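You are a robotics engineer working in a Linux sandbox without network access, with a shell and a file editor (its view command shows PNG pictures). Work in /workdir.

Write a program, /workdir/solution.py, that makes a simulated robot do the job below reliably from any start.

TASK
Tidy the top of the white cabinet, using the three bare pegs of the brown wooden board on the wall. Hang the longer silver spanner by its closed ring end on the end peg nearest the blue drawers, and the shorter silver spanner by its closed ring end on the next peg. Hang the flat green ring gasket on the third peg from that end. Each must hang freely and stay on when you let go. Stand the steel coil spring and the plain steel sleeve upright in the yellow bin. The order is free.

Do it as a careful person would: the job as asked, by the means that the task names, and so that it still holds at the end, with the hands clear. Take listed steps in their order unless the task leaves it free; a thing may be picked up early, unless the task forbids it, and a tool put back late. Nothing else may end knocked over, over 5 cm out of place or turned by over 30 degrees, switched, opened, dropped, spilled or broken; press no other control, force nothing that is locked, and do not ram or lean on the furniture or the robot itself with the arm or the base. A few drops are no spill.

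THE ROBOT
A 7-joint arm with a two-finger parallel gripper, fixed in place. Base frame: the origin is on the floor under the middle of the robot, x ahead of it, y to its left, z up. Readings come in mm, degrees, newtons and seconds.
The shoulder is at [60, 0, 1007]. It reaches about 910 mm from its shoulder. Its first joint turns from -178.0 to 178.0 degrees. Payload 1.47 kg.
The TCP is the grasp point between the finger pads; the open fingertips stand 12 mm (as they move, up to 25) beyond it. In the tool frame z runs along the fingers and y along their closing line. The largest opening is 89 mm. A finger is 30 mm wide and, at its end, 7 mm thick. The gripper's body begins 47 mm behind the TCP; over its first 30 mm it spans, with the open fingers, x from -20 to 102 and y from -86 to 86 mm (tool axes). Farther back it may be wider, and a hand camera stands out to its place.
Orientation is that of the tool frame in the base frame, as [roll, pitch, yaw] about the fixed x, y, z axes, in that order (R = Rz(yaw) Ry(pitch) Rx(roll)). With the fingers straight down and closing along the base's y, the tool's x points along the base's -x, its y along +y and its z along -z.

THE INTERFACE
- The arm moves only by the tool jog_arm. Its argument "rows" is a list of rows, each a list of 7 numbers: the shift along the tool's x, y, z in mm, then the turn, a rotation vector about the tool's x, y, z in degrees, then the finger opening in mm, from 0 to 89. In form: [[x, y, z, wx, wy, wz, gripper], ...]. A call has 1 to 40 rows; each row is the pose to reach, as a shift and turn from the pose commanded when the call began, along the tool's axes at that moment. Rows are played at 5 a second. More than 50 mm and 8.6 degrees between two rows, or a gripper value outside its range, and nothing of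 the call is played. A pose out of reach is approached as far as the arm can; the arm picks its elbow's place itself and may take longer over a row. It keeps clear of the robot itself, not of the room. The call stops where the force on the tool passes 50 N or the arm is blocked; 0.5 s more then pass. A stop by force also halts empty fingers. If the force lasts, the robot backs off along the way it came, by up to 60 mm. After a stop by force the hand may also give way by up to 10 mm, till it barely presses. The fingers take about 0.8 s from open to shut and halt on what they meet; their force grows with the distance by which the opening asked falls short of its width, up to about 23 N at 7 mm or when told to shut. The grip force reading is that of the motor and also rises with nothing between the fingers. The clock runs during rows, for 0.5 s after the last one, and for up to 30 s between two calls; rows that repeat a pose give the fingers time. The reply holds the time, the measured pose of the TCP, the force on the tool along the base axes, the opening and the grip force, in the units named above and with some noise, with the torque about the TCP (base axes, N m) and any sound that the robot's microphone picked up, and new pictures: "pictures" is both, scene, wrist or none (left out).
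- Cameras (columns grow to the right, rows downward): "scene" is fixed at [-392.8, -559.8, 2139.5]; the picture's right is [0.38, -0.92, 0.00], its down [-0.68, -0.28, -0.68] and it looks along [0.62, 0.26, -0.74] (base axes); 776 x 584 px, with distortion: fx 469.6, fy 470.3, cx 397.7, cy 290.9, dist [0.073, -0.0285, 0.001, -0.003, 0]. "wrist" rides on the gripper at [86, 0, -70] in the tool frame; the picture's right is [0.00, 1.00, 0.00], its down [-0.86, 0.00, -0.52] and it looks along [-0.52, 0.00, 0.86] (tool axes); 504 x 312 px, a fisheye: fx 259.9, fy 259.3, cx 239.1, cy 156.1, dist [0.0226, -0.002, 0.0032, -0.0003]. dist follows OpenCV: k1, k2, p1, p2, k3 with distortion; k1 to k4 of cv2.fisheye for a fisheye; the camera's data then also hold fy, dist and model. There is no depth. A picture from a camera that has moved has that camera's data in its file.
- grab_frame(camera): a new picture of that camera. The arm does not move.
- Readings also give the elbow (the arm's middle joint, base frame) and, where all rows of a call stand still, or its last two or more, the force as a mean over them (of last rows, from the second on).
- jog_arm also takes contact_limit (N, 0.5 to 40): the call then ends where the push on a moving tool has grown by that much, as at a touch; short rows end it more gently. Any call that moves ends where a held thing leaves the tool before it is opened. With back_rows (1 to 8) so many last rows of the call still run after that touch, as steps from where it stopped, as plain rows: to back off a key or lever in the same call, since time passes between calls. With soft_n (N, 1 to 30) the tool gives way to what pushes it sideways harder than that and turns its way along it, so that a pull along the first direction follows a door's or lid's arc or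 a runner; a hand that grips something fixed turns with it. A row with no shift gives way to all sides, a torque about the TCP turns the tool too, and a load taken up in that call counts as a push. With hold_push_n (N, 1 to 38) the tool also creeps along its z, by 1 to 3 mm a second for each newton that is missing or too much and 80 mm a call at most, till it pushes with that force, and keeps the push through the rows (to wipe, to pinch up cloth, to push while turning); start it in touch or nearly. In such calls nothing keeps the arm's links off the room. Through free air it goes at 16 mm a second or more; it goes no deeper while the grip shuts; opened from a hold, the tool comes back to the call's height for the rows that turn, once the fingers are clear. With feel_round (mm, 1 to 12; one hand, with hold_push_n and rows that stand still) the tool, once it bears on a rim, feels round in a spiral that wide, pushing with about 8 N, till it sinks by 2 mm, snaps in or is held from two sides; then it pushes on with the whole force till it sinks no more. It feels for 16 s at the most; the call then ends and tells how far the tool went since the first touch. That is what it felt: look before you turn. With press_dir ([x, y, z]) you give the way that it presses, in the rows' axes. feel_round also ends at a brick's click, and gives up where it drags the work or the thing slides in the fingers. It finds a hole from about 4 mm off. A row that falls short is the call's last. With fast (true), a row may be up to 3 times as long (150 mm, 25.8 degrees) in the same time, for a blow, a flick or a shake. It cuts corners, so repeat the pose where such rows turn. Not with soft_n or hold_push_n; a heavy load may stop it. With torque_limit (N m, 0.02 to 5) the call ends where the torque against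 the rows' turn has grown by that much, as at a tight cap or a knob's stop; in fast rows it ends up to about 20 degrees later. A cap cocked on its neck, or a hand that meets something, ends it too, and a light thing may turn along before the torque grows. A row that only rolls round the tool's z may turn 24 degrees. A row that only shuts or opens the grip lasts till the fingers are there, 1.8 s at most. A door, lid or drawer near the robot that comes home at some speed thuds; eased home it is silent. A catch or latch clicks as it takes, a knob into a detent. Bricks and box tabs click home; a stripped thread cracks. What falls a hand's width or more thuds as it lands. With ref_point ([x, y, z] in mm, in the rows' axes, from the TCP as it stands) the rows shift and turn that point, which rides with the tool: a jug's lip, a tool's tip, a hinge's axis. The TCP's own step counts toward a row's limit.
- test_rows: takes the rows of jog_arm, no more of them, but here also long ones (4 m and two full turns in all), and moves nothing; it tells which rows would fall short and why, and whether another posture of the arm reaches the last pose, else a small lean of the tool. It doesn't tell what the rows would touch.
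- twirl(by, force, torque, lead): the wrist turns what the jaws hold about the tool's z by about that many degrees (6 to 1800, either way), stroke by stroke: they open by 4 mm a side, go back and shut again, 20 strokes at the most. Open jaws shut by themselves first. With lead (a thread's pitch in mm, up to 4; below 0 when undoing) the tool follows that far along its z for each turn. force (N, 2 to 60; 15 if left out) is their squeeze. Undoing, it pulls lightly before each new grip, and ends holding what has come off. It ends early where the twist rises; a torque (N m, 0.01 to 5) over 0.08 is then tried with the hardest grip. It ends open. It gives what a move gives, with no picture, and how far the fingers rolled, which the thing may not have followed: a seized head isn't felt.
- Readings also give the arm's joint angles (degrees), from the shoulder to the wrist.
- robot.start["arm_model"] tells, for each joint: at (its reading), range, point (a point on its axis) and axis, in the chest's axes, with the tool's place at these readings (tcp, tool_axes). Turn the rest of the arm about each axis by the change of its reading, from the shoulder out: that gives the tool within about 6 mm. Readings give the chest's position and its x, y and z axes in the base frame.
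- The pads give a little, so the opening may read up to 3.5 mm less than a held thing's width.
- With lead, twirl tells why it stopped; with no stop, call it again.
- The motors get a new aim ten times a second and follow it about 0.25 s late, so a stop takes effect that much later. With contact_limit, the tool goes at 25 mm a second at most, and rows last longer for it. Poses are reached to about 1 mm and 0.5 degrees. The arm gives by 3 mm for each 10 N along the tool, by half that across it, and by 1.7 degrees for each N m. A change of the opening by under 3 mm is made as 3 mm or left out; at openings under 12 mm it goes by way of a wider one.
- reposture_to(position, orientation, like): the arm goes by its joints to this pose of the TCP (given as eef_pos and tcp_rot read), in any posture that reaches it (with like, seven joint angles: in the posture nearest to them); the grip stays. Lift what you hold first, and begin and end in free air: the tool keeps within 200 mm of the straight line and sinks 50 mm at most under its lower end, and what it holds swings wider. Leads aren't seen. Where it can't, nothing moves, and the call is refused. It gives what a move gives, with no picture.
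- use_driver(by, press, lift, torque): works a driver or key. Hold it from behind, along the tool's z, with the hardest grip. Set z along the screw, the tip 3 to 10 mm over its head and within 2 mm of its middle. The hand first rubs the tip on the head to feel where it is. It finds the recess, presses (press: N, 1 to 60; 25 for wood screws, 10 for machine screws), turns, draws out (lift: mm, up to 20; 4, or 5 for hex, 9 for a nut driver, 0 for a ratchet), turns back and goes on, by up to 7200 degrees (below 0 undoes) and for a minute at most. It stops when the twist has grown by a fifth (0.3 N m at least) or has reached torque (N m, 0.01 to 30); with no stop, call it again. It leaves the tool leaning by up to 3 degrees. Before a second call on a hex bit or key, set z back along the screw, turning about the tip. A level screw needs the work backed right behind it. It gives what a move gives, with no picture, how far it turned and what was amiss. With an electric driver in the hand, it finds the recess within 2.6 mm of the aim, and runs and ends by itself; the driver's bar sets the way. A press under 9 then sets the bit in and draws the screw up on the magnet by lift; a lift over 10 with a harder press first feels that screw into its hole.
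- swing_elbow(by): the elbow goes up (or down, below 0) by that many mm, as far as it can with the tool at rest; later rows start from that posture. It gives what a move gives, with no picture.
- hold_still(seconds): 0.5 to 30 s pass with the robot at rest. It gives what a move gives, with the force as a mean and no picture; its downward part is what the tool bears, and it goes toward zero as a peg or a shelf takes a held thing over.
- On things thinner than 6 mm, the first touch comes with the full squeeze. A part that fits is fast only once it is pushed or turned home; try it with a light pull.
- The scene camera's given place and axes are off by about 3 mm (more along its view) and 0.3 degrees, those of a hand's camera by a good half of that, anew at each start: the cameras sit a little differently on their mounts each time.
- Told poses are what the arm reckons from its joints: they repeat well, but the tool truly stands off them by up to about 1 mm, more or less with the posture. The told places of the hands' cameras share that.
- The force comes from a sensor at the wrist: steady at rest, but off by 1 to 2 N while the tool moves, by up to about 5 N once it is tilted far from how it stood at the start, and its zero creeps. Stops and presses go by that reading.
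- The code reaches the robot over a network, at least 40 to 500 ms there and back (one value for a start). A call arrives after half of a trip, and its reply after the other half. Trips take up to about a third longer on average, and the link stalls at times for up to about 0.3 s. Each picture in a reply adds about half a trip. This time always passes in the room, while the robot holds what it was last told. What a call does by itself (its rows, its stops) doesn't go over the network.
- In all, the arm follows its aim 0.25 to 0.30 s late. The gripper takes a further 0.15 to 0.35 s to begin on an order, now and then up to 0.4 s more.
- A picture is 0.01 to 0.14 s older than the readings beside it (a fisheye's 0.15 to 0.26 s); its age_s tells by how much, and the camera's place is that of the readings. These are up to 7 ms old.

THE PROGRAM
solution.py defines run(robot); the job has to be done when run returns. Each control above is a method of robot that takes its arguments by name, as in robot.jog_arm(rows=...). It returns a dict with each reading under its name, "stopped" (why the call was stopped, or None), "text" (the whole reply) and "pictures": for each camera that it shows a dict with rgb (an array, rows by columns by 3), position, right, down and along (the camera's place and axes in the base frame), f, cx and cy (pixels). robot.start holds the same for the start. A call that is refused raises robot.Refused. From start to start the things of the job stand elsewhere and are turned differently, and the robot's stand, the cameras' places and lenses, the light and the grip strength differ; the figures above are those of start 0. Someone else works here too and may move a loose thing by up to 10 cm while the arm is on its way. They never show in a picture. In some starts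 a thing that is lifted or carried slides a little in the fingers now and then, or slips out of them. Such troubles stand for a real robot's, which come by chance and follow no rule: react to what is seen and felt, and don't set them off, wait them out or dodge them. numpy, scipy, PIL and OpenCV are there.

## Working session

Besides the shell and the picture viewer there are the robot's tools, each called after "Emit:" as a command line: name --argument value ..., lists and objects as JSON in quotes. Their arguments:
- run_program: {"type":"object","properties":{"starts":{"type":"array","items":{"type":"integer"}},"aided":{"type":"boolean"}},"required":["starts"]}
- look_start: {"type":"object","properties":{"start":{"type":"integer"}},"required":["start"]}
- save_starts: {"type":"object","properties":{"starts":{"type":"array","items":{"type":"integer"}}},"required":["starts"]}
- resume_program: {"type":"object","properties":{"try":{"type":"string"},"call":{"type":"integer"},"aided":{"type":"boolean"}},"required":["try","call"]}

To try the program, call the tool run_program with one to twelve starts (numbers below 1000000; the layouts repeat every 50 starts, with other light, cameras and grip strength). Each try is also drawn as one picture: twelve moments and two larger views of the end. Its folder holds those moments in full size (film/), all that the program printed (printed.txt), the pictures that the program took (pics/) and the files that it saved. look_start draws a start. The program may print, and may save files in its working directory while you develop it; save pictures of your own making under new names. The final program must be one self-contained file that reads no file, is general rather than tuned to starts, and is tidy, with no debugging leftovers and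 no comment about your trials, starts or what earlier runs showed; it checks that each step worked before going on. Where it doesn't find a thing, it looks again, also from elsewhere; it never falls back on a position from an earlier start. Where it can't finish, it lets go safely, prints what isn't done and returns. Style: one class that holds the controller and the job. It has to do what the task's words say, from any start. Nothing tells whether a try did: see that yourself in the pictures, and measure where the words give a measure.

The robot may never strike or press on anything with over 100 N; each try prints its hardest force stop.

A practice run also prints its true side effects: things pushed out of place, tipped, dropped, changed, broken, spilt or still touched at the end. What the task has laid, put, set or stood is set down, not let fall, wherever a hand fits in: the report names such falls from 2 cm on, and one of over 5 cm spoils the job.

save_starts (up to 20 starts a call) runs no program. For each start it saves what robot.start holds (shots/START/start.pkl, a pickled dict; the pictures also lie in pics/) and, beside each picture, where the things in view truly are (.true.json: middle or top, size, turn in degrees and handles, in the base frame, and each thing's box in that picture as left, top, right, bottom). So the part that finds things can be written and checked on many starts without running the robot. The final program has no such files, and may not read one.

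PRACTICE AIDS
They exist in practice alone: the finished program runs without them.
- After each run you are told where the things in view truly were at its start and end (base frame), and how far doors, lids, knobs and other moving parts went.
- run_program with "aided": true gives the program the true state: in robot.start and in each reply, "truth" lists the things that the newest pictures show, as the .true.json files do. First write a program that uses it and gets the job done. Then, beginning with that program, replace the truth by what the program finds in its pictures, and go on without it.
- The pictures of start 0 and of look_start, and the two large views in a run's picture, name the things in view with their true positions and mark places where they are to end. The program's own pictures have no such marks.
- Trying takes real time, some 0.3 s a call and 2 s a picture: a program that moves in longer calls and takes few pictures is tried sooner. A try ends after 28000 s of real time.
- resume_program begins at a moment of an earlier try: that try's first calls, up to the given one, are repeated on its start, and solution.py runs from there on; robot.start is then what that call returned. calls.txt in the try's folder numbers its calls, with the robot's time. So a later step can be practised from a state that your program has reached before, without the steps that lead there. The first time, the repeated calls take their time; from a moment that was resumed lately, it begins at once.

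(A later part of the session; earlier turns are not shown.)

Emit:
run_program --starts '[5,6,7,8,9,10,11,12,13,14]' --aided true

```text
start 5: the program ran to its end; ended at 734 s after 443 calls; force stops 0; side effects: shrink sleeve tipped; spring tipped; picture: runs/016_start5/film.png
truly, at the start (base frame, mm): twenty-two millimeter ring spanner middle [463.0, -20.0, 903.0], turned 0.0 degrees; seal ring board sixth peg top [475.0, 594.0, 1404.0], turned -90.0 degrees; fourteen millimeter ring spanner middle [422.0, -120.0, 903.0], turned 0.0 degrees; seal ring board fifth peg top [345.0, 594.0, 1404.0], turned -90.0 degrees; ring gasket middle [454.0, -250.0, 901.0], turned -105.0 degrees; seal ring board fourth peg top [215.0, 594.0, 1404.0], turned -90.0 degrees; seal spring middle [695.0, -230.0, 925.0], turned -59.0 degrees; yellow parts bin middle [498.0, -552.0, 935.0], turned 109.0 degrees; sleeve for shrinking middle [697.0, -104.0, 935.0], turned -162.0 degrees; o-ring drawer bank number thirty-one drawer middle [683.0, 88.0, 1251.0], slid to 0.0 (shut 0.0, open 158.0); o-ring drawer bank number twenty-five drawer middle [683.0, 88.0, 1346.0], slid to 0.0 (shut 0.0, open 158.0); o-ring drawer bank number thirty-two drawer middle [683.0, -67.0, 1251.0], slid to 0.0 (shut 0.0, open 158.0); o-ring drawer bank number twenty-six drawer middle [683.0, -67.0, 1346.0], slid to 0.0 (shut 0.0, open 158.0); o-ring drawer bank number nineteen drawer middle [683.0, 88.0, 1441.0], slid to 0.0 (shut 0.0, open 158.0); o-ring drawer bank number twenty drawer middle [683.0, -67.0, 1441.0], slid to 0.0 (shut 0.0, open 158.0); o-ring drawer bank number thirty-three drawer middle [683.0, -222.0, 1251.0], slid to 0.0 (shut 0.0, open 158.0)
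truly, at the end (base frame, mm): twenty-two millimeter ring spanner middle [476.0, 596.0, 1267.0], turned -31.0 degrees; seal ring board sixth peg top [475.0, 594.0, 1404.0], turned -90.0 degrees; fourteen millimeter ring spanner middle [345.0, 596.0, 1311.0], turned 75.0 degrees; seal ring board fifth peg top [345.0, 594.0, 1404.0], turned -90.0 degrees; ring gasket middle [214.0, 598.0, 1370.0], turned -2.0 degrees; seal ring board fourth peg top [215.0, 594.0, 1404.0], turned -90.0 degrees; seal spring middle [513.0, -301.0, 922.0], turned -94.0 degrees; yellow parts bin middle [498.0, -552.0, 935.0], turned 109.0 degrees; sleeve for shrinking middle [614.0, -24.0, 924.0], turned 165.0 degrees; stubby screwdriver middle [340.0, -550.0, 916.0], turned -90.0 degrees; seal parts cabinet carbon rings drawer middle [469.0, -300.0, 794.0], slid to 0.0 (shut 0.0, open 396.0); o-ring drawer bank number thirty-five drawer middle [683.0, -532.0, 1251.0], slid to 0.0 (shut 0.0, open 158.0); o-ring drawer bank number thirty-four drawer middle [683.0, -377.0, 1251.0], slid to 0.0 (shut 0.0, open 158.0); o-ring drawer bank number thirty-six drawer middle [683.0, -687.0, 1251.0], slid to 0.0 (shut 0.0, open 158.0); packing foam middle [730.0, -570.0, 913.0]; o-ring drawer bank number twenty-nine drawer middle [683.0, -532.0, 1346.0], slid to 0.0 (shut 0.0, open 158.0)
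truly, parts that move: o-ring drawer bank number thirty-one drawer slides from 0 (shut) to 158 (open) mm: 0 at the start, 0 to 0 on the way, 0 at the end; o-ring drawer bank number twenty-five drawer slides from 0 (shut) to 158 (open) mm: 0 at the start, 0 to 0 on the way, 0 at the end; o-ring drawer bank number thirty-two drawer slides from 0 (shut) to 158 (open) mm: 0 at the start, 0 to 0 on the way, 0 at the end; o-ring drawer bank number twenty-six drawer slides from 0 (shut) to 158 (open) mm: 0 at the start, 0 to 0 on the way, 0 at the end; o-ring drawer bank number nineteen drawer slides from 0 (shut) to 158 (open) mm: 0 at the start, 0 to 0 on the way, 0 at the end; o-ring drawer bank number twenty drawer slides from 0 (shut) to 158 (open) mm: 0 at the start, 0 to 0 on the way, 0 at the end; o-ring drawer bank number thirty-three drawer slides from 0 (shut) to 158 (open) mm: 0 at the start, 0 to 0 on the way, 0 at the end; o-ring drawer bank number twenty-seven drawer slides from 0 (shut) to 158 (open) mm: 0 at the start, 0 to 0 on the way, 0 at the end
Setback: the ring gasket left the fingers. [108]
Setback: the sleeve left the fingers. [175]
Setback: the coil spring left the fingers. [219]
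Setback: the coil spring left the fingers. [259]
Setback: the sleeve is not found. [296]
Setback: the sleeve is not found. [326]
Setback: the sleeve is not found. [356]
Setback: the sleeve is not found. [385]
Setback: the sleeve is not found. [416]
Setback: the sleeve is not found. [444]
Not done: the sleeve is not in the bin. [444]
Not done: the coil spring is not in the bin. [444]
The job could not be seen through. [444]
real 1919s robot 734s calls 444

start 6: the program ran to its end; ended at 450 s after 237 calls; force stops 0; side effects: none; picture: runs/016_start6/film.png
truly, at the start (base frame, mm): twenty-two millimeter ring spanner middle [586.0, -48.0, 903.0], turned -179.0 degrees; seal ring board sixth peg top [525.0, 544.0, 1404.0], turned -90.0 degrees; fourteen millimeter ring spanner middle [502.0, -145.0, 903.0], turned 0.0 degrees; seal ring board fifth peg top [395.0, 544.0, 1404.0], turned -90.0 degrees; ring gasket middle [474.0, -267.0, 901.0], turned 33.0 degrees; seal ring board fourth peg top [265.0, 544.0, 1404.0], turned -90.0 degrees; seal spring middle [815.0, -355.0, 925.0], turned -53.0 degrees; yellow parts bin middle [592.0, -521.0, 935.0], turned -9.0 degrees; sleeve for shrinking middle [799.0, -172.0, 935.0], turned -53.0 degrees; o-ring drawer bank number thirty-one drawer middle [733.0, 38.0, 1251.0], slid to 0.0 (shut 0.0, open 158.0); o-ring drawer bank number twenty-five drawer middle [733.0, 38.0, 1346.0], slid to 0.0 (shut 0.0, open 158.0); o-ring drawer bank number thirty-two drawer middle [733.0, -117.0, 1251.0], slid to 0.0 (shut 0.0, open 158.0); o-ring drawer bank number twenty-six drawer middle [733.0, -117.0, 1346.0], slid to 0.0 (shut 0.0, open 158.0)
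truly, at the end (base frame, mm): twenty-two millimeter ring spanner middle [525.0, 547.0, 1267.0], turned 14.0 degrees; seal ring board sixth peg top [525.0, 544.0, 1404.0], turned -90.0 degrees; fourteen millimeter ring spanner middle [395.0, 545.0, 1311.0], turned -59.0 degrees; seal ring board fifth peg top [395.0, 544.0, 1404.0], turned -90.0 degrees; ring gasket middle [265.0, 547.0, 1373.0], turned -179.0 degrees; seal ring board fourth peg top [265.0, 544.0, 1404.0], turned -90.0 degrees; seal spring middle [606.0, -554.0, 929.0], turned -40.0 degrees; yellow parts bin middle [592.0, -521.0, 935.0], turned -9.0 degrees; sleeve for shrinking middle [596.0, -494.0, 939.0], turned -66.0 degrees; o-ring middle [135.0, 545.0, 1379.0], turned -180.0 degrees; o-ring middle [135.0, 561.0, 1379.0], turned 180.0 degrees; o-ring drawer bank number nineteen drawer middle [733.0, 38.0, 1441.0], slid to 0.0 (shut 0.0, open 158.0); o-ring drawer bank number thirteen drawer middle [733.0, 38.0, 1536.0], slid to 0.0 (shut 0.0, open 158.0)
truly, parts that move: o-ring drawer bank number thirty-one drawer slides from 0 (shut) to 158 (open) mm: 0 at the start, 0 to 0 on the way, 0 at the end; o-ring drawer bank number twenty-five drawer slides from 0 (shut) to 158 (open) mm: 0 at the start, 0 to 0 on the way, 0 at the end; o-ring drawer bank number thirty-two drawer slides from 0 (shut) to 158 (open) mm: 0 at the start, 0 to 0 on the way, 0 at the end; o-ring drawer bank number twenty-six drawer slides from 0 (shut) to 158 (open) mm: 0 at the start, 0 to 0 on the way, 0 at the end; o-ring drawer bank number nineteen drawer slides from 0 (shut) to 158 (open) mm: 0 at the start, 0 to 0 on the way, 0 at the end; o-ring drawer bank number thirteen drawer slides from 0 (shut) to 158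 (open) mm: 0 at the start, 0 to 0 on the way, 0 at the end; o-ring drawer bank number thirty-three drawer slides from 0 (shut) to 158 (open) mm: 0 at the start, 0 to 0 on the way, 0 at the end; o-ring drawer bank number twenty-seven drawer slides from 0 (shut) to 158 (open) mm: 0 at the start, 0 to 0 on the way, 0 at the end
Setback: the sleeve is not seen where it was. [180]
All is done. [238]
real 855s robot 449s calls 238

start 7: the program ran to its end; ended at 334 s after 207 calls; force stops 0; side effects: none; picture: runs/016_start7/film.png
truly, at the start (base frame, mm): twenty-two millimeter ring spanner middle [421.0, -363.0, 903.0], turned -36.0 degrees; seal ring board sixth peg top [827.0, 84.0, 1404.0], turned -135.0 degrees; fourteen millimeter ring spanner middle [263.0, -406.0, 903.0], turned 134.0 degrees; seal ring board fifth peg top [735.0, 176.0, 1404.0], turned -135.0 degrees; ring gasket middle [155.0, -462.0, 901.0], turned -98.0 degrees; seal ring board fourth peg top [643.0, 268.0, 1404.0], turned -135.0 degrees; seal spring middle [450.0, -698.0, 925.0], turned 151.0 degrees; yellow parts bin middle [58.0, -768.0, 935.0], turned -170.0 degrees; sleeve for shrinking middle [377.0, -530.0, 935.0], turned 84.0 degrees
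truly, at the end (base frame, mm): twenty-two millimeter ring spanner middle [829.0, 86.0, 1267.0], turned 16.0 degrees; seal ring board sixth peg top [827.0, 84.0, 1404.0], turned -135.0 degrees; fourteen millimeter ring spanner middle [735.0, 177.0, 1311.0], turned 75.0 degrees; seal ring board fifth peg top [735.0, 176.0, 1404.0], turned -135.0 degrees; ring gasket middle [643.0, 270.0, 1370.0], turned -45.0 degrees; seal ring board fourth peg top [643.0, 268.0, 1404.0], turned -135.0 degrees; seal spring middle [46.0, -707.0, 929.0], turned 121.0 degrees; yellow parts bin middle [58.0, -768.0, 935.0], turned -170.0 degrees; sleeve for shrinking middle [62.0, -797.0, 939.0], turned 53.0 degrees; o-ring middle [552.0, 361.0, 1379.0], turned 135.0 degrees; o-ring middle [563.0, 372.0, 1379.0], turned 135.0 degrees; o-ring drawer bank number nineteen drawer middle [616.0, -421.0, 1441.0], slid to 0.0 (shut 0.0, open 158.0); o-ring drawer bank number twenty-five drawer middle [616.0, -421.0, 1346.0], slid to 0.0 (shut 0.0, open 158.0); o-ring drawer bank number thirteen drawer middle [616.0, -421.0, 1536.0], slid to 0.0 (shut 0.0, open 158.0); o-ring drawer bank number thirty-one drawer middle [616.0, -421.0, 1251.0], slid to 0.0 (shut 0.0, open 158.0)
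truly, parts that move: o-ring drawer bank number nineteen drawer slides from 0 (shut) to 158 (open) mm: 0 at the start, 0 to 0 on the way, 0 at the end; o-ring drawer bank number thirteen drawer slides from 0 (shut) to 158 (open) mm: 0 at the start, 0 to 0 on the way, 0 at the end; o-ring drawer bank number thirty-two drawer slides from 0 (shut) to 158 (open) mm: 0 at the start, 0 to 0 on the way, 0 at the end; o-ring drawer bank number thirty-one drawer slides from 0 (shut) to 158 (open) mm: 0 at the start, 0 to 0 on the way, 0 at the end; o-ring drawer bank number twenty-six drawer slides from 0 (shut) to 158 (open) mm: 0 at the start, 0 to 0 on the way, 0 at the end; o-ring drawer bank number thirty-three drawer slides from 0 (shut) to 158 (open) mm: 0 at the start, 0 to 0 on the way, 0 at the end; o-ring drawer bank number twenty-five drawer slides from 0 (shut) to 158 (open) mm: 0 at the start, 0 to 0 on the way, 0 at the end; o-ring drawer bank number twenty-seven drawer slides from 0 (shut) to 158 (open) mm: 0 at the start, 0 to 0 on the way, 0 at the end
All is done. [208]
real 627s robot 334s calls 208

start 8: the program ran to its end; ended at 704 s after 419 calls; force stops 0; side effects: shrink sleeve tipped; spring tipped; yellow bin was pushed out of place; picture: runs/016_start8/film.png
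truly, at the start (base frame, mm): twenty-two millimeter ring spanner middle [444.0, -410.0, 903.0], turned 134.0 degrees; seal ring board sixth peg top [827.0, 84.0, 1404.0], turned -135.0 degrees; fourteen millimeter ring spanner middle [327.0, -406.0, 903.0], turned -54.0 degrees; seal ring board fifth peg top [735.0, 176.0, 1404.0], turned -135.0 degrees; ring gasket middle [148.0, -444.0, 901.0], turned -161.0 degrees; seal ring board fourth peg top [643.0, 268.0, 1404.0], turned -135.0 degrees; seal spring middle [252.0, -537.0, 925.0], turned -154.0 degrees; yellow parts bin middle [335.0, -740.0, 935.0], turned 124.0 degrees; sleeve for shrinking middle [549.0, -640.0, 935.0], turned -48.0 degrees; o-ring middle [552.0, 361.0, 1379.0], turned 135.0 degrees
truly, at the end (base frame, mm): twenty-two millimeter ring spanner middle [828.0, 86.0, 1267.0], turned 32.0 degrees; seal ring board sixth peg top [827.0, 84.0, 1404.0], turned -135.0 degrees; fourteen millimeter ring spanner middle [736.0, 177.0, 1311.0], turned 45.0 degrees; seal ring board fifth peg top [735.0, 176.0, 1404.0], turned -135.0 degrees; ring gasket middle [645.0, 271.0, 1373.0], turned -44.0 degrees; seal ring board fourth peg top [643.0, 268.0, 1404.0], turned -135.0 degrees; seal spring middle [256.0, -589.0, 922.0], turned -141.0 degrees; yellow parts bin middle [357.0, -817.0, 935.0], turned 135.0 degrees; sleeve for shrinking middle [524.0, -553.0, 924.0], turned -113.0 degrees; o-ring drawer bank number thirty-three drawer middle [396.0, -640.0, 1251.0], slid to 0.0 (shut 0.0, open 158.0); o-ring drawer bank number thirty-four drawer middle [287.0, -750.0, 1251.0], slid to 0.0 (shut 0.0, open 158.0); seal parts cabinet carbon rings drawer middle [190.0, -544.0, 794.0], slid to 0.0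 (shut 0.0, open 396.0); o-ring drawer bank number thirty-two drawer middle [506.0, -531.0, 1251.0], slid to 0.0 (shut 0.0, open 158.0); o-ring drawer bank number twenty-seven drawer middle [396.0, -640.0, 1346.0], slid to 0.0 (shut 0.0, open 158.0); packing foam middle [184.0, -919.0, 913.0]; o-ring drawer bank number twenty-eight drawer middle [287.0, -750.0, 1346.0], slid to 0.0 (shut 0.0, open 158.0)
truly, parts that move: o-ring drawer bank number thirty-two drawer slides from 0 (shut) to 158 (open) mm: 0 at the start, 0 to 0 on the way, 0 at the end; o-ring drawer bank number thirty-one drawer slides from 0 (shut) to 158 (open) mm: 0 at the start, 0 to 0 on the way, 0 at the end; o-ring drawer bank number twenty-six drawer slides from 0 (shut) to 158 (open) mm: 0 at the start, 0 to 0 on the way, 0 at the end; o-ring drawer bank number thirty-three drawer slides from 0 (shut) to 158 (open) mm: 0 at the start, 0 to 0 on the way, 0 at the end; o-ring drawer bank number twenty-five drawer slides from 0 (shut) to 158 (open) mm: 0 at the start, 0 to 0 on the way, 0 at the end; o-ring drawer bank number twenty-seven drawer slides from 0 (shut) to 158 (open) mm: 0 at the start, 0 to 0 on the way, 0 at the end; o-ring drawer bank number twenty drawer slides from 0 (shut) to 158 (open) mm: 0 at the start, 0 to 0 on the way, 0 at the end; o-ring drawer bank number nineteen drawer slides from 0 (shut) to 158 (open) mm: 0 at the start, 0 to 0 on the way, 0 at the end
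Setback: the shorter spanner left the fingers. [96]
Setback: the ring gasket left the fingers. [161]
Setback: the hand touched something on its way in. [229]
Setback: the coil spring left the fingers. [230]
Setback: the sleeve left the fingers. [269]
Setback: the sleeve left the fingers. [308]
Setback: the sleeve is not found. [338]
Setback: the sleeve is not found. [367]
Setback: the sleeve is not found. [394]
Setback: the sleeve is not found. [420]
Not done: the sleeve is not in the bin. [420]
Not done: the coil spring is not in the bin. [420]
The job could not be seen through. [420]
real 1639s robot 703s calls 420

start 9: the program ran to its end; ended at 319 s after 181 calls; force stops 0; side effects: none; picture: runs/016_start9/film.png
truly, at the start (base frame, mm): twenty-two millimeter ring spanner middle [427.0, -341.0, 903.0], turned -45.0 degrees; seal ring board sixth peg top [827.0, 84.0, 1404.0], turned -135.0 degrees; fourteen millimeter ring spanner middle [307.0, -376.0, 903.0], turned 124.0 degrees; seal ring board fifth peg top [735.0, 176.0, 1404.0], turned -135.0 degrees; ring gasket middle [192.0, -457.0, 901.0], turned -78.0 degrees; seal ring board fourth peg top [643.0, 268.0, 1404.0], turned -135.0 degrees; seal spring middle [417.0, -584.0, 925.0], turned -61.0 degrees; yellow parts bin middle [329.0, -762.0, 935.0], turned 144.0 degrees; sleeve for shrinking middle [633.0, -535.0, 935.0], turned 138.0 degrees; o-ring middle [552.0, 361.0, 1379.0], turned 135.0 degrees; o-ring middle [563.0, 372.0, 1379.0], turned 135.0 degrees
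truly, at the end (base frame, mm): twenty-two millimeter ring spanner middle [828.0, 85.0, 1267.0], turned 61.0 degrees; seal ring board sixth peg top [827.0, 84.0, 1404.0], turned -135.0 degrees; fourteen millimeter ring spanner middle [735.0, 176.0, 1311.0], turned -116.0 degrees; seal ring board fifth peg top [735.0, 176.0, 1404.0], turned -135.0 degrees; ring gasket middle [644.0, 268.0, 1374.0], turned -45.0 degrees; seal ring board fourth peg top [643.0, 268.0, 1404.0], turned -135.0 degrees; seal spring middle [373.0, -752.0, 929.0], turned -50.0 degrees; yellow parts bin middle [329.0, -762.0, 935.0], turned 143.0 degrees; sleeve for shrinking middle [314.0, -784.0, 939.0], turned 159.0 degrees; o-ring middle [552.0, 361.0, 1379.0], turned 135.0 degrees; o-ring middle [563.0, 372.0, 1379.0], turned 135.0 degrees; o-ring middle [460.0, 453.0, 1379.0], turned 135.0 degrees; o-ring middle [471.0, 464.0, 1379.0], turned 135.0 degrees
truly, parts that move: o-ring drawer bank number thirty-two drawer slides from 0 (shut) to 158 (open) mm: 0 at the start, 0 to 0 on the way, 0 at the end; o-ring drawer bank number thirty-one drawer slides from 0 (shut) to 158 (open) mm: 0 at the start, 0 to 0 on the way, 0 at the end; o-ring drawer bank number twenty-six drawer slides from 0 (shut) to 158 (open) mm: 0 at the start, 0 to 0 on the way, 0 at the end; o-ring drawer bank number thirty-three drawer slides from 0 (shut) to 158 (open) mm: 0 at the start, 0 to 0 on the way, 0 at the end; o-ring drawer bank number twenty-five drawer slides from 0 (shut) to 158 (open) mm: 0 at the start, 0 to 0 on the way, 0 at the end; o-ring drawer bank number twenty-seven drawer slides from 0 (shut) to 158 (open) mm: 0 at the start, 0 to 0 on the way, 0 at the end; o-ring drawer bank number twenty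 drawer slides from 0 (shut) to 158 (open) mm: 0 at the start, 0 to 0 on the way, 0 at the end; seal parts cabinet carbon rings drawer slides from 0 (shut) to 396 (open) mm: 0 at the start, 0 to 0 on the way, 0 at the end
All is done. [182]
real 568s robot 318s calls 182

start 10: the program ran to its end; ended at 325 s after 182 calls; force stops 0; side effects: none; picture: runs/016_start10/film.png
truly, at the start (base frame, mm): twenty-two millimeter ring spanner middle [593.0, -88.0, 903.0], turned 0.0 degrees; seal ring board sixth peg top [575.0, 494.0, 1404.0], turned -90.0 degrees; fourteen millimeter ring spanner middle [552.0, -188.0, 903.0], turned 0.0 degrees; seal ring board fifth peg top [445.0, 494.0, 1404.0], turned -90.0 degrees; ring gasket middle [493.0, -375.0, 901.0], turned 90.0 degrees; seal ring board fourth peg top [315.0, 494.0, 1404.0], turned -90.0 degrees; seal spring middle [754.0, -287.0, 925.0], turned 109.0 degrees; yellow parts bin middle [719.0, -475.0, 935.0], turned -136.0 degrees; sleeve for shrinking middle [792.0, -182.0, 935.0], turned -96.0 degrees
truly, at the end (base frame, mm): twenty-two millimeter ring spanner middle [575.0, 496.0, 1266.0], turned -159.0 degrees; seal ring board sixth peg top [575.0, 494.0, 1404.0], turned -90.0 degrees; fourteen millimeter ring spanner middle [445.0, 494.0, 1311.0], turned 66.0 degrees; seal ring board fifth peg top [445.0, 494.0, 1404.0], turned -90.0 degrees; ring gasket middle [315.0, 496.0, 1374.0], turned 180.0 degrees; seal ring board fourth peg top [315.0, 494.0, 1404.0], turned -90.0 degrees; seal spring middle [694.0, -453.0, 929.0], turned 96.0 degrees; yellow parts bin middle [719.0, -475.0, 935.0], turned -136.0 degrees; sleeve for shrinking middle [738.0, -497.0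, 939.0], turned -118.0 degrees; o-ring middle [185.0, 495.0, 1379.0], turned -180.0 degrees; o-ring middle [185.0, 511.0, 1379.0], turned 180.0 degrees; o-ring middle [55.0, 495.0, 1379.0], turned -180.0 degrees; o-ring middle [55.0, 511.0, 1379.0], turned 180.0 degrees
truly, parts that move: o-ring drawer bank number nineteen drawer slides from 0 (shut) to 158 (open) mm: 0 at the start, 0 to 0 on the way, 0 at the end; o-ring drawer bank number thirteen drawer slides from 0 (shut) to 158 (open) mm: 0 at the start, 0 to 0 on the way, 0 at the end; o-ring drawer bank number thirty-two drawer slides from 0 (shut) to 158 (open) mm: 0 at the start, 0 to 0 on the way, 0 at the end; o-ring drawer bank number thirty-three drawer slides from 0 (shut) to 158 (open) mm: 0 at the start, 0 to 0 on the way, 0 at the end; o-ring drawer bank number twenty-six drawer slides from 0 (shut) to 158 (open) mm: 0 at the start, 0 to 0 on the way, 0 at the end; o-ring drawer bank number thirty-one drawer slides from 0 (shut) to 158 (open) mm: 0 at the start, 0 to 0 on the way, 0 at the end; o-ring drawer bank number twenty-seven drawer slides from 0 (shut) to 158 (open) mm: 0 at the start, 0 to 0 on the way, 0 at the end; o-ring drawer bank number twenty-five drawer slides from 0 (shut) to 158 (open) mm: 0 at the start, 0 to 0 on the way, 0 at the end
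All is done. [183]
real 574s robot 325s calls 183

start 11: the program ran to its end; ended at 487 s after 217 calls; force stops 0; side effects: none; picture: runs/016_start11/film.png
truly, at the start (base frame, mm): twenty-two millimeter ring spanner middle [415.0, -354.0, 903.0], turned -45.0 degrees; seal ring board sixth peg top [827.0, 84.0, 1404.0], turned -135.0 degrees; fourteen millimeter ring spanner middle [282.0, -445.0, 903.0], turned -133.0 degrees; seal ring board fifth peg top [735.0, 176.0, 1404.0], turned -135.0 degrees; ring gasket middle [179.0, -429.0, 901.0], turned -135.0 degrees; seal ring board fourth peg top [643.0, 268.0, 1404.0], turned -135.0 degrees; seal spring middle [491.0, -639.0, 925.0], turned -104.0 degrees; yellow parts bin middle [356.0, -741.0, 935.0], turned 117.0 degrees; sleeve for shrinking middle [529.0, -554.0, 935.0], turned 76.0 degrees; o-ring middle [552.0, 361.0, 1379.0], turned 135.0 degrees
truly, at the end (base frame, mm): twenty-two millimeter ring spanner middle [830.0, 87.0, 1267.0], turned -69.0 degrees; seal ring board sixth peg top [827.0, 84.0, 1404.0], turned -135.0 degrees; fourteen millimeter ring spanner middle [736.0, 178.0, 1311.0], turned -118.0 degrees; seal ring board fifth peg top [735.0, 176.0, 1404.0], turned -135.0 degrees; ring gasket middle [645.0, 270.0, 1374.0], turned -45.0 degrees; seal ring board fourth peg top [643.0, 268.0, 1404.0], turned -135.0 degrees; seal spring middle [426.0, -738.0, 929.0], turned -64.0 degrees; yellow parts bin middle [356.0, -741.0, 935.0], turned 116.0 degrees; sleeve for shrinking middle [336.0, -754.0, 939.0], turned 35.0 degrees; o-ring middle [552.0, 361.0, 1379.0], turned 135.0 degrees; o-ring middle [563.0, 372.0, 1379.0], turned 135.0 degrees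; o-ring middle [460.0, 453.0, 1379.0], turned 135.0 degrees; o-ring middle [471.0, 464.0, 1379.0], turned 135.0 degrees
truly, parts that move: o-ring drawer bank number nineteen drawer slides from 0 (shut) to 158 (open) mm: 0 at the start, 0 to 0 on the way, 0 at the end; o-ring drawer bank number thirty-two drawer slides from 0 (shut) to 158 (open) mm: 0 at the start, 0 to 0 on the way, 0 at the end; o-ring drawer bank number thirty-one drawer slides from 0 (shut) to 158 (open) mm: 0 at the start, 0 to 0 on the way, 0 at the end; o-ring drawer bank number twenty-six drawer slides from 0 (shut) to 158 (open) mm: 0 at the start, 0 to 0 on the way, 0 at the end; o-ring drawer bank number thirty-three drawer slides from 0 (shut) to 158 (open) mm: 0 at the start, 0 to 0 on the way, 0 at the end; o-ring drawer bank number twenty-five drawer slides from 0 (shut) to 158 (open) mm: 0 at the start, 0 to 0 on the way, 0 at the end; o-ring drawer bank number twenty-seven drawer slides from 0 (shut) to 158 (open) mm: 0 at the start, 0 to 0 on the way, 0 at the end; o-ring drawer bank number twenty drawer slides from 0 (shut) to 158 (open) mm: 0 at the start, 0 to 0 on the way, 0 at the end
Setback: the coil spring is not seen where it was. [135]
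All is done. [218]
real 928s robot 486s calls 218

start 12: the program ran to its end; ended at 343 s after 203 calls; force stops 0; side effects: none; picture: runs/016_start12/film.png
truly, at the start (base frame, mm): twenty-two millimeter ring spanner middle [469.0, -444.0, 903.0], turned -51.0 degrees; seal ring board sixth peg top [827.0, 13.0, 1404.0], turned -135.0 degrees; fourteen millimeter ring spanner middle [277.0, -443.0, 903.0], turned -66.0 degrees; seal ring board fifth peg top [735.0, 105.0, 1404.0], turned -135.0 degrees; ring gasket middle [180.0, -567.0, 901.0], turned -54.0 degrees; seal ring board fourth peg top [643.0, 197.0, 1404.0], turned -135.0 degrees; seal spring middle [401.0, -687.0, 925.0], turned 159.0 degrees; yellow parts bin middle [99.0, -791.0, 935.0], turned -55.0 degrees; sleeve for shrinking middle [491.0, -655.0, 935.0], turned -57.0 degrees; o-ring middle [552.0, 290.0, 1379.0], turned 135.0 degrees; o-ring middle [563.0, 301.0, 1379.0], turned 135.0 degrees
truly, at the end (base frame, mm): twenty-two millimeter ring spanner middle [829.0, 15.0, 1267.0], turned -78.0 degrees; seal ring board sixth peg top [827.0, 13.0, 1404.0], turned -135.0 degrees; fourteen millimeter ring spanner middle [735.0, 106.0, 1311.0], turned 122.0 degrees; seal ring board fifth peg top [735.0, 105.0, 1404.0], turned -135.0 degrees; ring gasket middle [645.0, 198.0, 1370.0], turned 116.0 degrees; seal ring board fourth peg top [643.0, 197.0, 1404.0], turned -135.0 degrees; seal spring middle [121.0, -774.0, 929.0], turned 123.0 degrees; yellow parts bin middle [99.0, -791.0, 935.0], turned -55.0 degrees; sleeve for shrinking middle [49.0, -825.0, 939.0], turned -91.0 degrees; o-ring middle [552.0, 290.0, 1379.0], turned 135.0 degrees; o-ring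 middle [563.0, 301.0, 1379.0], turned 135.0 degrees; o-ring middle [460.0, 382.0, 1379.0], turned 135.0 degrees; o-ring middle [471.0, 393.0, 1379.0], turned 135.0 degrees
truly, parts that move: o-ring drawer bank number nineteen drawer slides from 0 (shut) to 158 (open) mm: 0 at the start, 0 to 0 on the way, 0 at the end; o-ring drawer bank number twenty-five drawer slides from 0 (shut) to 158 (open) mm: 0 at the start, 0 to 0 on the way, 0 at the end; o-ring drawer bank number thirty-two drawer slides from 0 (shut) to 158 (open) mm: 0 at the start, 0 to 0 on the way, 0 at the end; o-ring drawer bank number thirty-three drawer slides from 0 (shut) to 158 (open) mm: 0 at the start, 0 to 0 on the way, 0 at the end; o-ring drawer bank number twenty-six drawer slides from 0 (shut) to 158 (open) mm: 0 at the start, 0 to 0 on the way, 0 at the end; o-ring drawer bank number thirty-one drawer slides from 0 (shut) to 158 (open) mm: 0 at the start, 0 to 0 on the way, 0 at the end; o-ring drawer bank number twenty-seven drawer slides from 0 (shut) to 158 (open) mm: 0 at the start, 0 to 0 on the way, 0 at the end; o-ring drawer bank number twenty drawer slides from 0 (shut) to 158 (open) mm: 0 at the start, 0 to 0 on the way, 0 at the end
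All is done. [204]
real 622s robot 343s calls 204

start 13: the program ran to its end; ended at 646 s after 364 calls; force stops 0; side effects: spring tipped; picture: runs/016_start13/film.png
truly, at the start (base frame, mm): twenty-two millimeter ring spanner middle [523.0, -99.0, 903.0], turned 6.0 degrees; seal ring board sixth peg top [525.0, 544.0, 1404.0], turned -90.0 degrees; fourteen millimeter ring spanner middle [484.0, -176.0, 903.0], turned -4.0 degrees; seal ring board fifth peg top [395.0, 544.0, 1404.0], turned -90.0 degrees; ring gasket middle [459.0, -321.0, 901.0], turned 100.0 degrees; seal ring board fourth peg top [265.0, 544.0, 1404.0], turned -90.0 degrees; seal spring middle [760.0, -276.0, 925.0], turned 51.0 degrees; yellow parts bin middle [639.0, -507.0, 935.0], turned -3.0 degrees; sleeve for shrinking middle [741.0, -40.0, 935.0], turned 174.0 degrees; o-ring drawer bank number thirty-one drawer middle [733.0, 38.0, 1251.0], slid to 0.0 (shut 0.0, open 158.0); o-ring drawer bank number twenty-five drawer middle [733.0, 38.0, 1346.0], slid to 0.0 (shut 0.0, open 158.0); o-ring drawer bank number thirty-two drawer middle [733.0, -117.0, 1251.0], slid to 0.0 (shut 0.0, open 158.0); o-ring drawer bank number twenty-six drawer middle [733.0, -117.0, 1346.0], slid to 0.0 (shut 0.0, open 158.0); o-ring drawer bank number nineteen drawer middle [733.0, 38.0, 1441.0], slid to 0.0 (shut 0.0, open 158.0); o-ring drawer bank number twenty drawer middle [733.0, -117.0, 1441.0], slid to 0.0 (shut 0.0, open 158.0); o-ring drawer bank number thirteen drawer middle [733.0, 38.0, 1536.0], slid to 0.0 (shut 0.0, open 158.0)
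truly, at the end (base frame, mm): twenty-two millimeter ring spanner middle [525.0, 545.0, 1267.0], turned -64.0 degrees; seal ring board sixth peg top [525.0, 544.0, 1404.0], turned -90.0 degrees; fourteen millimeter ring spanner middle [395.0, 545.0, 1311.0], turned -146.0 degrees; seal ring board fifth peg top [395.0, 544.0, 1404.0], turned -90.0 degrees; ring gasket middle [265.0, 548.0, 1370.0], turned -179.0 degrees; seal ring board fourth peg top [265.0, 544.0, 1404.0], turned -90.0 degrees; seal spring middle [824.0, -146.0, 922.0], turned -24.0 degrees; yellow parts bin middle [639.0, -507.0, 935.0], turned -3.0 degrees; sleeve for shrinking middle [635.0, -564.0, 939.0], turned 126.0 degrees; o-ring drawer bank number thirty-two drawer middle [733.0, -117.0, 1251.0], slid to 0.0 (shut 0.0, open 158.0); o-ring drawer bank number thirty-three drawer middle [733.0, -272.0, 1251.0], slid to 0.0 (shut 0.0, open 158.0); o-ring drawer bank number thirty-one drawer middle [733.0, 38.0, 1251.0], slid to 0.0 (shut 0.0, open 158.0); o-ring drawer bank number twenty-six drawer middle [733.0, -117.0, 1346.0], slid to 0.0 (shut 0.0, open 158.0); o-ring drawer bank number twenty-seven drawer middle [733.0, -272.0, 1346.0], slid to 0.0 (shut 0.0, open 158.0); seal parts cabinet carbon rings drawer middle [519.0, -350.0, 794.0], slid to 0.0 (shut 0.0, open 396.0); o-ring drawer bank number thirty-four drawer middle [733.0, -427.0, 1251.0], slid to 0.0 (shut 0.0, open 158.0)
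truly, parts that move: o-ring drawer bank number thirty-one drawer slides from 0 (shut) to 158 (open) mm: 0 at the start, 0 to 0 on the way, 0 at the end; o-ring drawer bank number twenty-five drawer slides from 0 (shut) to 158 (open) mm: 0 at the start, 0 to 0 on the way, 0 at the end; o-ring drawer bank number thirty-two drawer slides from 0 (shut) to 158 (open) mm: 0 at the start, 0 to 0 on the way, 0 at the end; o-ring drawer bank number twenty-six drawer slides from 0 (shut) to 158 (open) mm: 0 at the start, 0 to 0 on the way, 0 at the end; o-ring drawer bank number nineteen drawer slides from 0 (shut) to 158 (open) mm: 0 at the start, 0 to 0 on the way, 0 at the end; o-ring drawer bank number twenty drawer slides from 0 (shut) to 158 (open) mm: 0 at the start, 0 to 0 on the way, 0 at the end; o-ring drawer bank number thirteen drawer slides from 0 (shut) to 158 (open) mm: 0 at the start, 0 to 0 on the way, 0 at the end; o-ring drawer bank number thirty-three drawer slides from 0 (shut) to 158 (open) mm: 0 at the start, 0 to 0 on the way, 0 at the end
Setback: the ring gasket left the fingers. [105]
Setback: the yellow bin is not seen where it was. [203]
Setback: the hand touched something on its way in. [226]
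Setback: the coil spring left the fingers. [232]
Setback: the coil spring is not found. [253]
Setback: the coil spring is not found. [274]
Setback: the coil spring is not found. [295]
Setback: the coil spring is not found. [318]
Setback: the coil spring is not found. [344]
Setback: the coil spring is not found. [365]
Not done: the coil spring is not in the bin. [365]
The job could not be seen through. [365]
real 1239s robot 645s calls 365

start 14: the program ran to its end; ended at 403 s after 229 calls; force stops 0; side effects: none; picture: runs/016_start14/film.png
truly, at the start (base frame, mm): twenty-two millimeter ring spanner middle [289.0, -409.0, 903.0], turned -45.0 degrees; seal ring board sixth peg top [685.0, 13.0, 1404.0], turned -135.0 degrees; fourteen millimeter ring spanner middle [175.0, -498.0, 903.0], turned -136.0 degrees; seal ring board fifth peg top [593.0, 105.0, 1404.0], turned -135.0 degrees; ring gasket middle [25.0, -496.0, 901.0], turned 48.0 degrees; seal ring board fourth peg top [501.0, 197.0, 1404.0], turned -135.0 degrees; seal spring middle [140.0, -850.0, 925.0], turned 119.0 degrees; yellow parts bin middle [321.0, -717.0, 935.0], turned -142.0 degrees; sleeve for shrinking middle [474.0, -643.0, 935.0], turned 113.0 degrees; o-ring middle [410.0, 290.0, 1379.0], turned 135.0 degrees; o-ring middle [422.0, 301.0, 1379.0], turned 135.0 degrees; o-ring middle [318.0, 382.0, 1379.0], turned 135.0 degrees; o-ring middle [330.0, 393.0, 1379.0], turned 135.0 degrees
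truly, at the end (base frame, mm): twenty-two millimeter ring spanner middle [687.0, 16.0, 1267.0], turned 173.0 degrees; seal ring board sixth peg top [685.0, 13.0, 1404.0], turned -135.0 degrees; fourteen millimeter ring spanner middle [594.0, 106.0, 1311.0], turned 14.0 degrees; seal ring board fifth peg top [593.0, 105.0, 1404.0], turned -135.0 degrees; ring gasket middle [503.0, 200.0, 1373.0], turned 136.0 degrees; seal ring board fourth peg top [501.0, 197.0, 1404.0], turned -135.0 degrees; seal spring middle [300.0, -690.0, 929.0], turned 154.0 degrees; yellow parts bin middle [321.0, -717.0, 935.0], turned -142.0 degrees; sleeve for shrinking middle [354.0, -759.0, 939.0], turned 95.0 degrees; o-ring drawer bank number thirty-three drawer middle [255.0, -711.0, 1251.0], slid to 0.0 (shut 0.0, open 158.0); o-ring drawer bank number thirty-two drawer middle [364.0, -601.0, 1251.0], slid to 0.0 (shut 0.0, open 158.0); o-ring drawer bank number thirty-four drawer middle [145.0, -821.0, 1251.0], slid to 0.0 (shut 0.0, open 158.0); o-ring drawer bank number twenty-seven drawer middle [255.0, -711.0, 1346.0], slid to 0.0 (shut 0.0, open 158.0); o-ring drawer bank number twenty-six drawer middle [364.0, -601.0, 1346.0], slid to 0.0 (shut 0.0, open 158.0); o-ring drawer bank number thirty-one drawer middle [474.0, -492.0, 1251.0], slid to 0.0 (shut 0.0, open 158.0); seal parts cabinet carbon rings drawer middle [49.0, -614.0, 794.0], slid to 0.0 (shut 0.0, open 396.0)
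truly, parts that move: o-ring drawer bank number nineteen drawer slides from 0 (shut) to 158 (open) mm: 0 at the start, 0 to 0 on the way, 0 at the end; o-ring drawer bank number thirteen drawer slides from 0 (shut) to 158 (open) mm: 0 at the start, 0 to 0 on the way, 0 at the end; o-ring drawer bank number thirty-two drawer slides from 0 (shut) to 158 (open) mm: 0 at the start, 0 to 0 on the way, 0 at the end; o-ring drawer bank number thirty-one drawer slides from 0 (shut) to 158 (open) mm: 0 at the start, 0 to 0 on the way, 0 at the end; o-ring drawer bank number twenty-six drawer slides from 0 (shut) to 158 (open) mm: 0 at the start, 0 to 0 on the way, 0 at the end; o-ring drawer bank number twenty-five drawer slides from 0 (shut) to 158 (open) mm: 0 at the start, 0 to 0 on the way, 0 at the end; o-ring drawer bank number thirty-three drawer slides from 0 (shut) to 158 (open) mm: 0 at the start, 0 to 0 on the way, 0 at the end; o-ring drawer bank number twenty-seven drawer slides from 0 (shut) to 158 (open) mm: 0 at the start, 0 to 0 on the way, 0 at the end
Setback: the coil spring left the fingers. [169]
All is done. [230]
real 708s robot 403s calls 230
```

```bash
cd /workdir && ls && wc -l src/*.py dev/*.py && cat src/a_head.py
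```

```text
dev
pics
runs
shots
solution.py
src
start0
   180 src/a_head.py
   156 src/b_vision.py
   332 src/c_motion.py
   341 src/d_see.py
   228 src/e_plan.py
   198 src/f_job.py
    71 dev/aided.py
    18 dev/collect.py
    32 dev/data.py
    18 dev/feas.py
    74 dev/lib.py
  1435 dev/main.py
    13 dev/mont.py
    25 dev/off.py
    19 dev/ov.py
    20 dev/plotlay.py
    13 dev/showlog.py
    22 dev/t1.py
    25 dev/t10.py
    20 dev/t11.py
    19 dev/t12.py
    19 dev/t13.py
    24 dev/t2.py
    85 dev/t3.py
    21 dev/t4.py
    23 dev/t5.py
    25 dev/t6.py
    18 dev/t7.py
    44 dev/t8.py
    19 dev/t9.py
    52 dev/traced.py
  3589 total
"""Tidies the white cabinet: spanners and gasket onto the pegs, spring and sleeve into the bin.

Everything is reckoned in the room frame, in mm and degrees. Its origin is on the floor under the
root of the end peg; x runs along the board towards the blue drawers, y into the board, z up.
The cameras find that frame and the loose things. Each path is checked against a model of the arm,
the hand, the load and the room before the arm is sent along it.
"""
from functools import cache
from itertools import product
from types import SimpleNamespace as Record

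import cv2
import numpy as np
from scipy.ndimage import map_coordinates
from scipy.optimize import least_squares
from scipy.spatial.transform import Rotation

X, Y, UP = np.eye(3)
AS_IT_IS = np.zeros((1, 3)), np.eye(3)[None]

# The fixed furniture, as (lowest corner, highest corner).
TOP = 900.0
BOARD = ((-716, 1, 1199), (66, 14, 1459))
DRAWERS = ((138, -1418, 1200), (372, -458, 1800))
HANDLES = ((100, -1395, 1241), (140, -480, 1740))
CABINET = ((-186, -1284, 0), (363, -585, TOP))
CABINET_FRONT = ((-255, -1284, 0), (-186, -585, 875))
WALLS = (((-2000, 20, 0), (600, 300, 2500)), ((372, -2500, 0), (700, 300, 2500)))

# A peg is a level rod that ends in a lip, which is bent up by 45 degrees.
PEG_PITCH, PEG_HEIGHT, PEG_RADIUS, PEG_SHANK, PEG_LIP = 130.0, 1400.0, 4.0, 69.5, 22.0
LIP_WAY = (Y - UP) / np.sqrt(2)
PEG_TIPS = np.array([(-peg * PEG_PITCH, -PEG_SHANK, PEG_HEIGHT) for peg in range(3)]) - PEG_LIP * LIP_WAY

# The bin's outer half sizes, its heights and its wall. Its own x runs towards its low front.
BIN = Record(length=100.0, width=70.0, height=70.0, front=42.0, wall=4.0, lip=8.0)

# Capsules round the arm's links when all joints read zero: link, two ends from the shoulder, radius.
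LINKS = ((2, (0, 75, 0), (0, 70, 110), 52), (2, (0, 70, 110), (0, 0, 170), 48),
         (3, (0, 0, 170), (52, 25, 293), 50), (3, (52, 25, 293), (52, -55, 293), 50),
         (4, (52, -62, 293), (-25, -58, 365), 46), (4, (-25, -58, 365), (-25, 0, 375), 47),
         (4, (-25, 0, 375), (-25, 0, 490), 45), (5, (-25, 0, 490), (-25, -45, 570), 42),
         (5, (-25, -45, 570), (-25, -45, 635), 40), (6, (-25, -35, 635), (-25, 25, 635), 43),
         (6, (-25, 10, 635), (-101, 0, 635), 43), (6, (-101, 0, 635), (-101, 0, 725), 40),
         (6, (-25, 10, 640), (-90, 0, 700), 40))

# The hand's camera and its line of sight, in the tool frame.
CAMERA_AT, CAMERA_WAY = np.array([86.0, 0, -70]), np.array([-0.516, 0, 0.856])

# Where the hand's camera is aimed to see all of the top: x, y, its distance, and the tool's tilt.
STATIONS = ((-20, -720, 380, 35), (170, -720, 370, 62), (170, -930, 370, 62), (120, -1120, 380, 62),
            (-20, -980, 380, 40))

# The farthest that the wrist gets from the shoulder.
REACH = 720.0

# Holds on a standing thing: how far under its top, which point of the pads lies there, and the cost.
UPRIGHT_HOLDS = ((18, (0, 0, 8), 0), (9, (0, 0, 12), 3), (6, (-6, 0, 13), 7))

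# Merits are counted in mm of clearance.
LEAST_GAP, GOOD_GAP, EASY, PARKING_COST = 3.0, 14.0, 28.0, 8.0

MOST_SETBACKS = 10


class Setback(Exception):
    """A step did not work; the text says what was seen or felt."""


def unit(vector):
    return np.asarray(vector, float) / np.linalg.norm(vector, axis=-1, keepdims=True)


def heading(degrees):
    """Level unit vectors at these angles from x."""
    angle = np.radians(degrees)
    return np.stack([np.cos(angle), np.sin(angle), 0 * angle], -1)


def bearing(vector):
    return np.degrees(np.arctan2(vector[1], vector[0]))


def turn(axis, degrees):
    return Rotation.from_rotvec(unit(axis) * np.radians(degrees)).as_matrix()


def aim(z, x):
    """The frame with this z whose x lies nearest to the given one."""
    z = unit(z)
    x = unit(x - np.dot(x, z) * z)
    return np.column_stack([x, np.cross(z, x), z])


def leaning(azimuth, tilt):
    """The tool frame that leans from straight down towards the azimuth, camera uppermost."""
    ahead, angle = heading(azimuth), np.radians(tilt)
    return aim(ahead * np.sin(angle) - UP * np.cos(angle), ahead + UP)


def facing_board(pitch):
    """The frame whose z points at the board and down by the pitch, with x uppermost."""
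    return leaning(90, 90 - pitch)


def in_steps(poses, step, angle):
    """The poses after the first, with so many put between that no step is longer than given."""
    steps = []
    for (start, first), (end, last) in zip(poses, poses[1:]):
        twist = Rotation.from_matrix(first.T @ last).as_rotvec()
        count = int(np.ceil(max(np.linalg.norm(end - start) / step,
                                np.degrees(np.linalg.norm(twist)) / angle, 1e-6)))
        steps += [(start + (end - start) * part, first @ Rotation.from_rotvec(twist * part).as_matrix())
                  for part in np.arange(1, count + 1) / count]
    return steps


def capsule(start, end, radius):
    """A row of balls (x, y, z, radius) from start to end."""
    count = int(np.linalg.norm(np.subtract(end, start)) / radius * 1.2) + 2
    return np.column_stack([np.linspace(start, end, count), np.full(count, radius)])


def prism(middle, half, yaw=0.0, rounding=0.0):
    """An upright block, grown sideways by the rounding."""
    return [*middle, *half, np.radians(yaw), rounding]


def block(corners, grown=0.0):
    low, high = np.array(corners, float)
    return prism((low + high) / 2, (high - low) / 2 + grown)


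def gaps(points, prisms):
    """The signed distance from each point to the nearest of the prisms; 120 if it is more."""
    prisms = np.array(prisms, np.float32)
    low, high = points.reshape(-1, 3).min(0), points.reshape(-1, 3).max(0)
    sine, extent = np.abs(np.sin(prisms[:, 6:7])), prisms[:, 3:6] + prisms[:, 7:]
    extent = extent + sine * prisms[:, [4, 3, 5]] + 120
    near = ((prisms[:, :3] + extent > low) & (prisms[:, :3] - extent < high)).all(1)
    x, y, z, half_x, half_y, half_z, yaw, rounding = prisms[near].T
    points = points.astype(np.float32)[..., None, :]
    dx, dy = points[..., 0] - x, points[..., 1] - y
    along = np.abs(dx * np.cos(yaw) + dy * np.sin(yaw)) - half_x
    across = np.abs(dy * np.cos(yaw) - dx * np.sin(yaw)) - half_y

    def join(a, b):
        return np.sqrt(np.maximum(a, 0) ** 2 + np.maximum(b, 0) ** 2) + np.minimum(np.maximum(a, b), 0)

    return join(join(along, across) - rounding, np.abs(points[..., 2] - z) - half_z).min(-1, initial=120)


def on_top(point, margin=10.0):
    """Whether a point is over the cabinet's top, that far from its edges."""
    low, high = np.array(CABINET)[:, :2]
    return ((point[..., :2] > low + margin) & (point[..., :2] < high - margin)).all(-1)


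def fingertip(opening):
    """How far the fingertips stand beyond the TCP; they swing on links of 55 mm."""
    return np.sqrt(55.0 ** 2 - (opening / 2 - 9) ** 2) - 30


@cache
def hand_balls(opening):
    """Balls that fill the wrist, the gripper and its camera, in the tool frame."""
    tip, half = fingertip(opening), opening / 2
    finger = [capsule((-11.5, half + 3.5, tip - back), (11.5, half + 3.5, tip - back), 3.5) for back in (3, 8)]
    finger += [capsule((x, half + 7, tip - 16), (x, half + 7, tip - 42), 7.5) for x in (-8.5, 0, 8.5)]
    for x in (-6, 6):
        knuckle = (x, half + 43 - 0.11 * opening, tip - 65 - 0.16 * opening)
        finger += [capsule((x, half + 9, tip - 44), knuckle, 9), capsule(knuckle, (x, 45, -88), 9)]
    finger = np.vstack(finger)
    body = [capsule((x, -43, -54), (x, 43, -54), 9) for x in (-11, 11)]
    body += [capsule((0, radius - 54, z), (0, 54 - radius, z), radius)
             for z, radius in ((-68, 23), (-88, 28), (-110, 33), (-135, 39), (-165, 41))]
    body.append(capsule((0, 0, -190), (0, 0, -247), 40))
    camera = [capsule((86, 0, -70), (90, 0, -76), 20), capsule((35, 0, -130), (80, 0, -85), 8)]
    return np.vstack([finger, finger * (1, -1, 1, 1), *body, *camera])
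```

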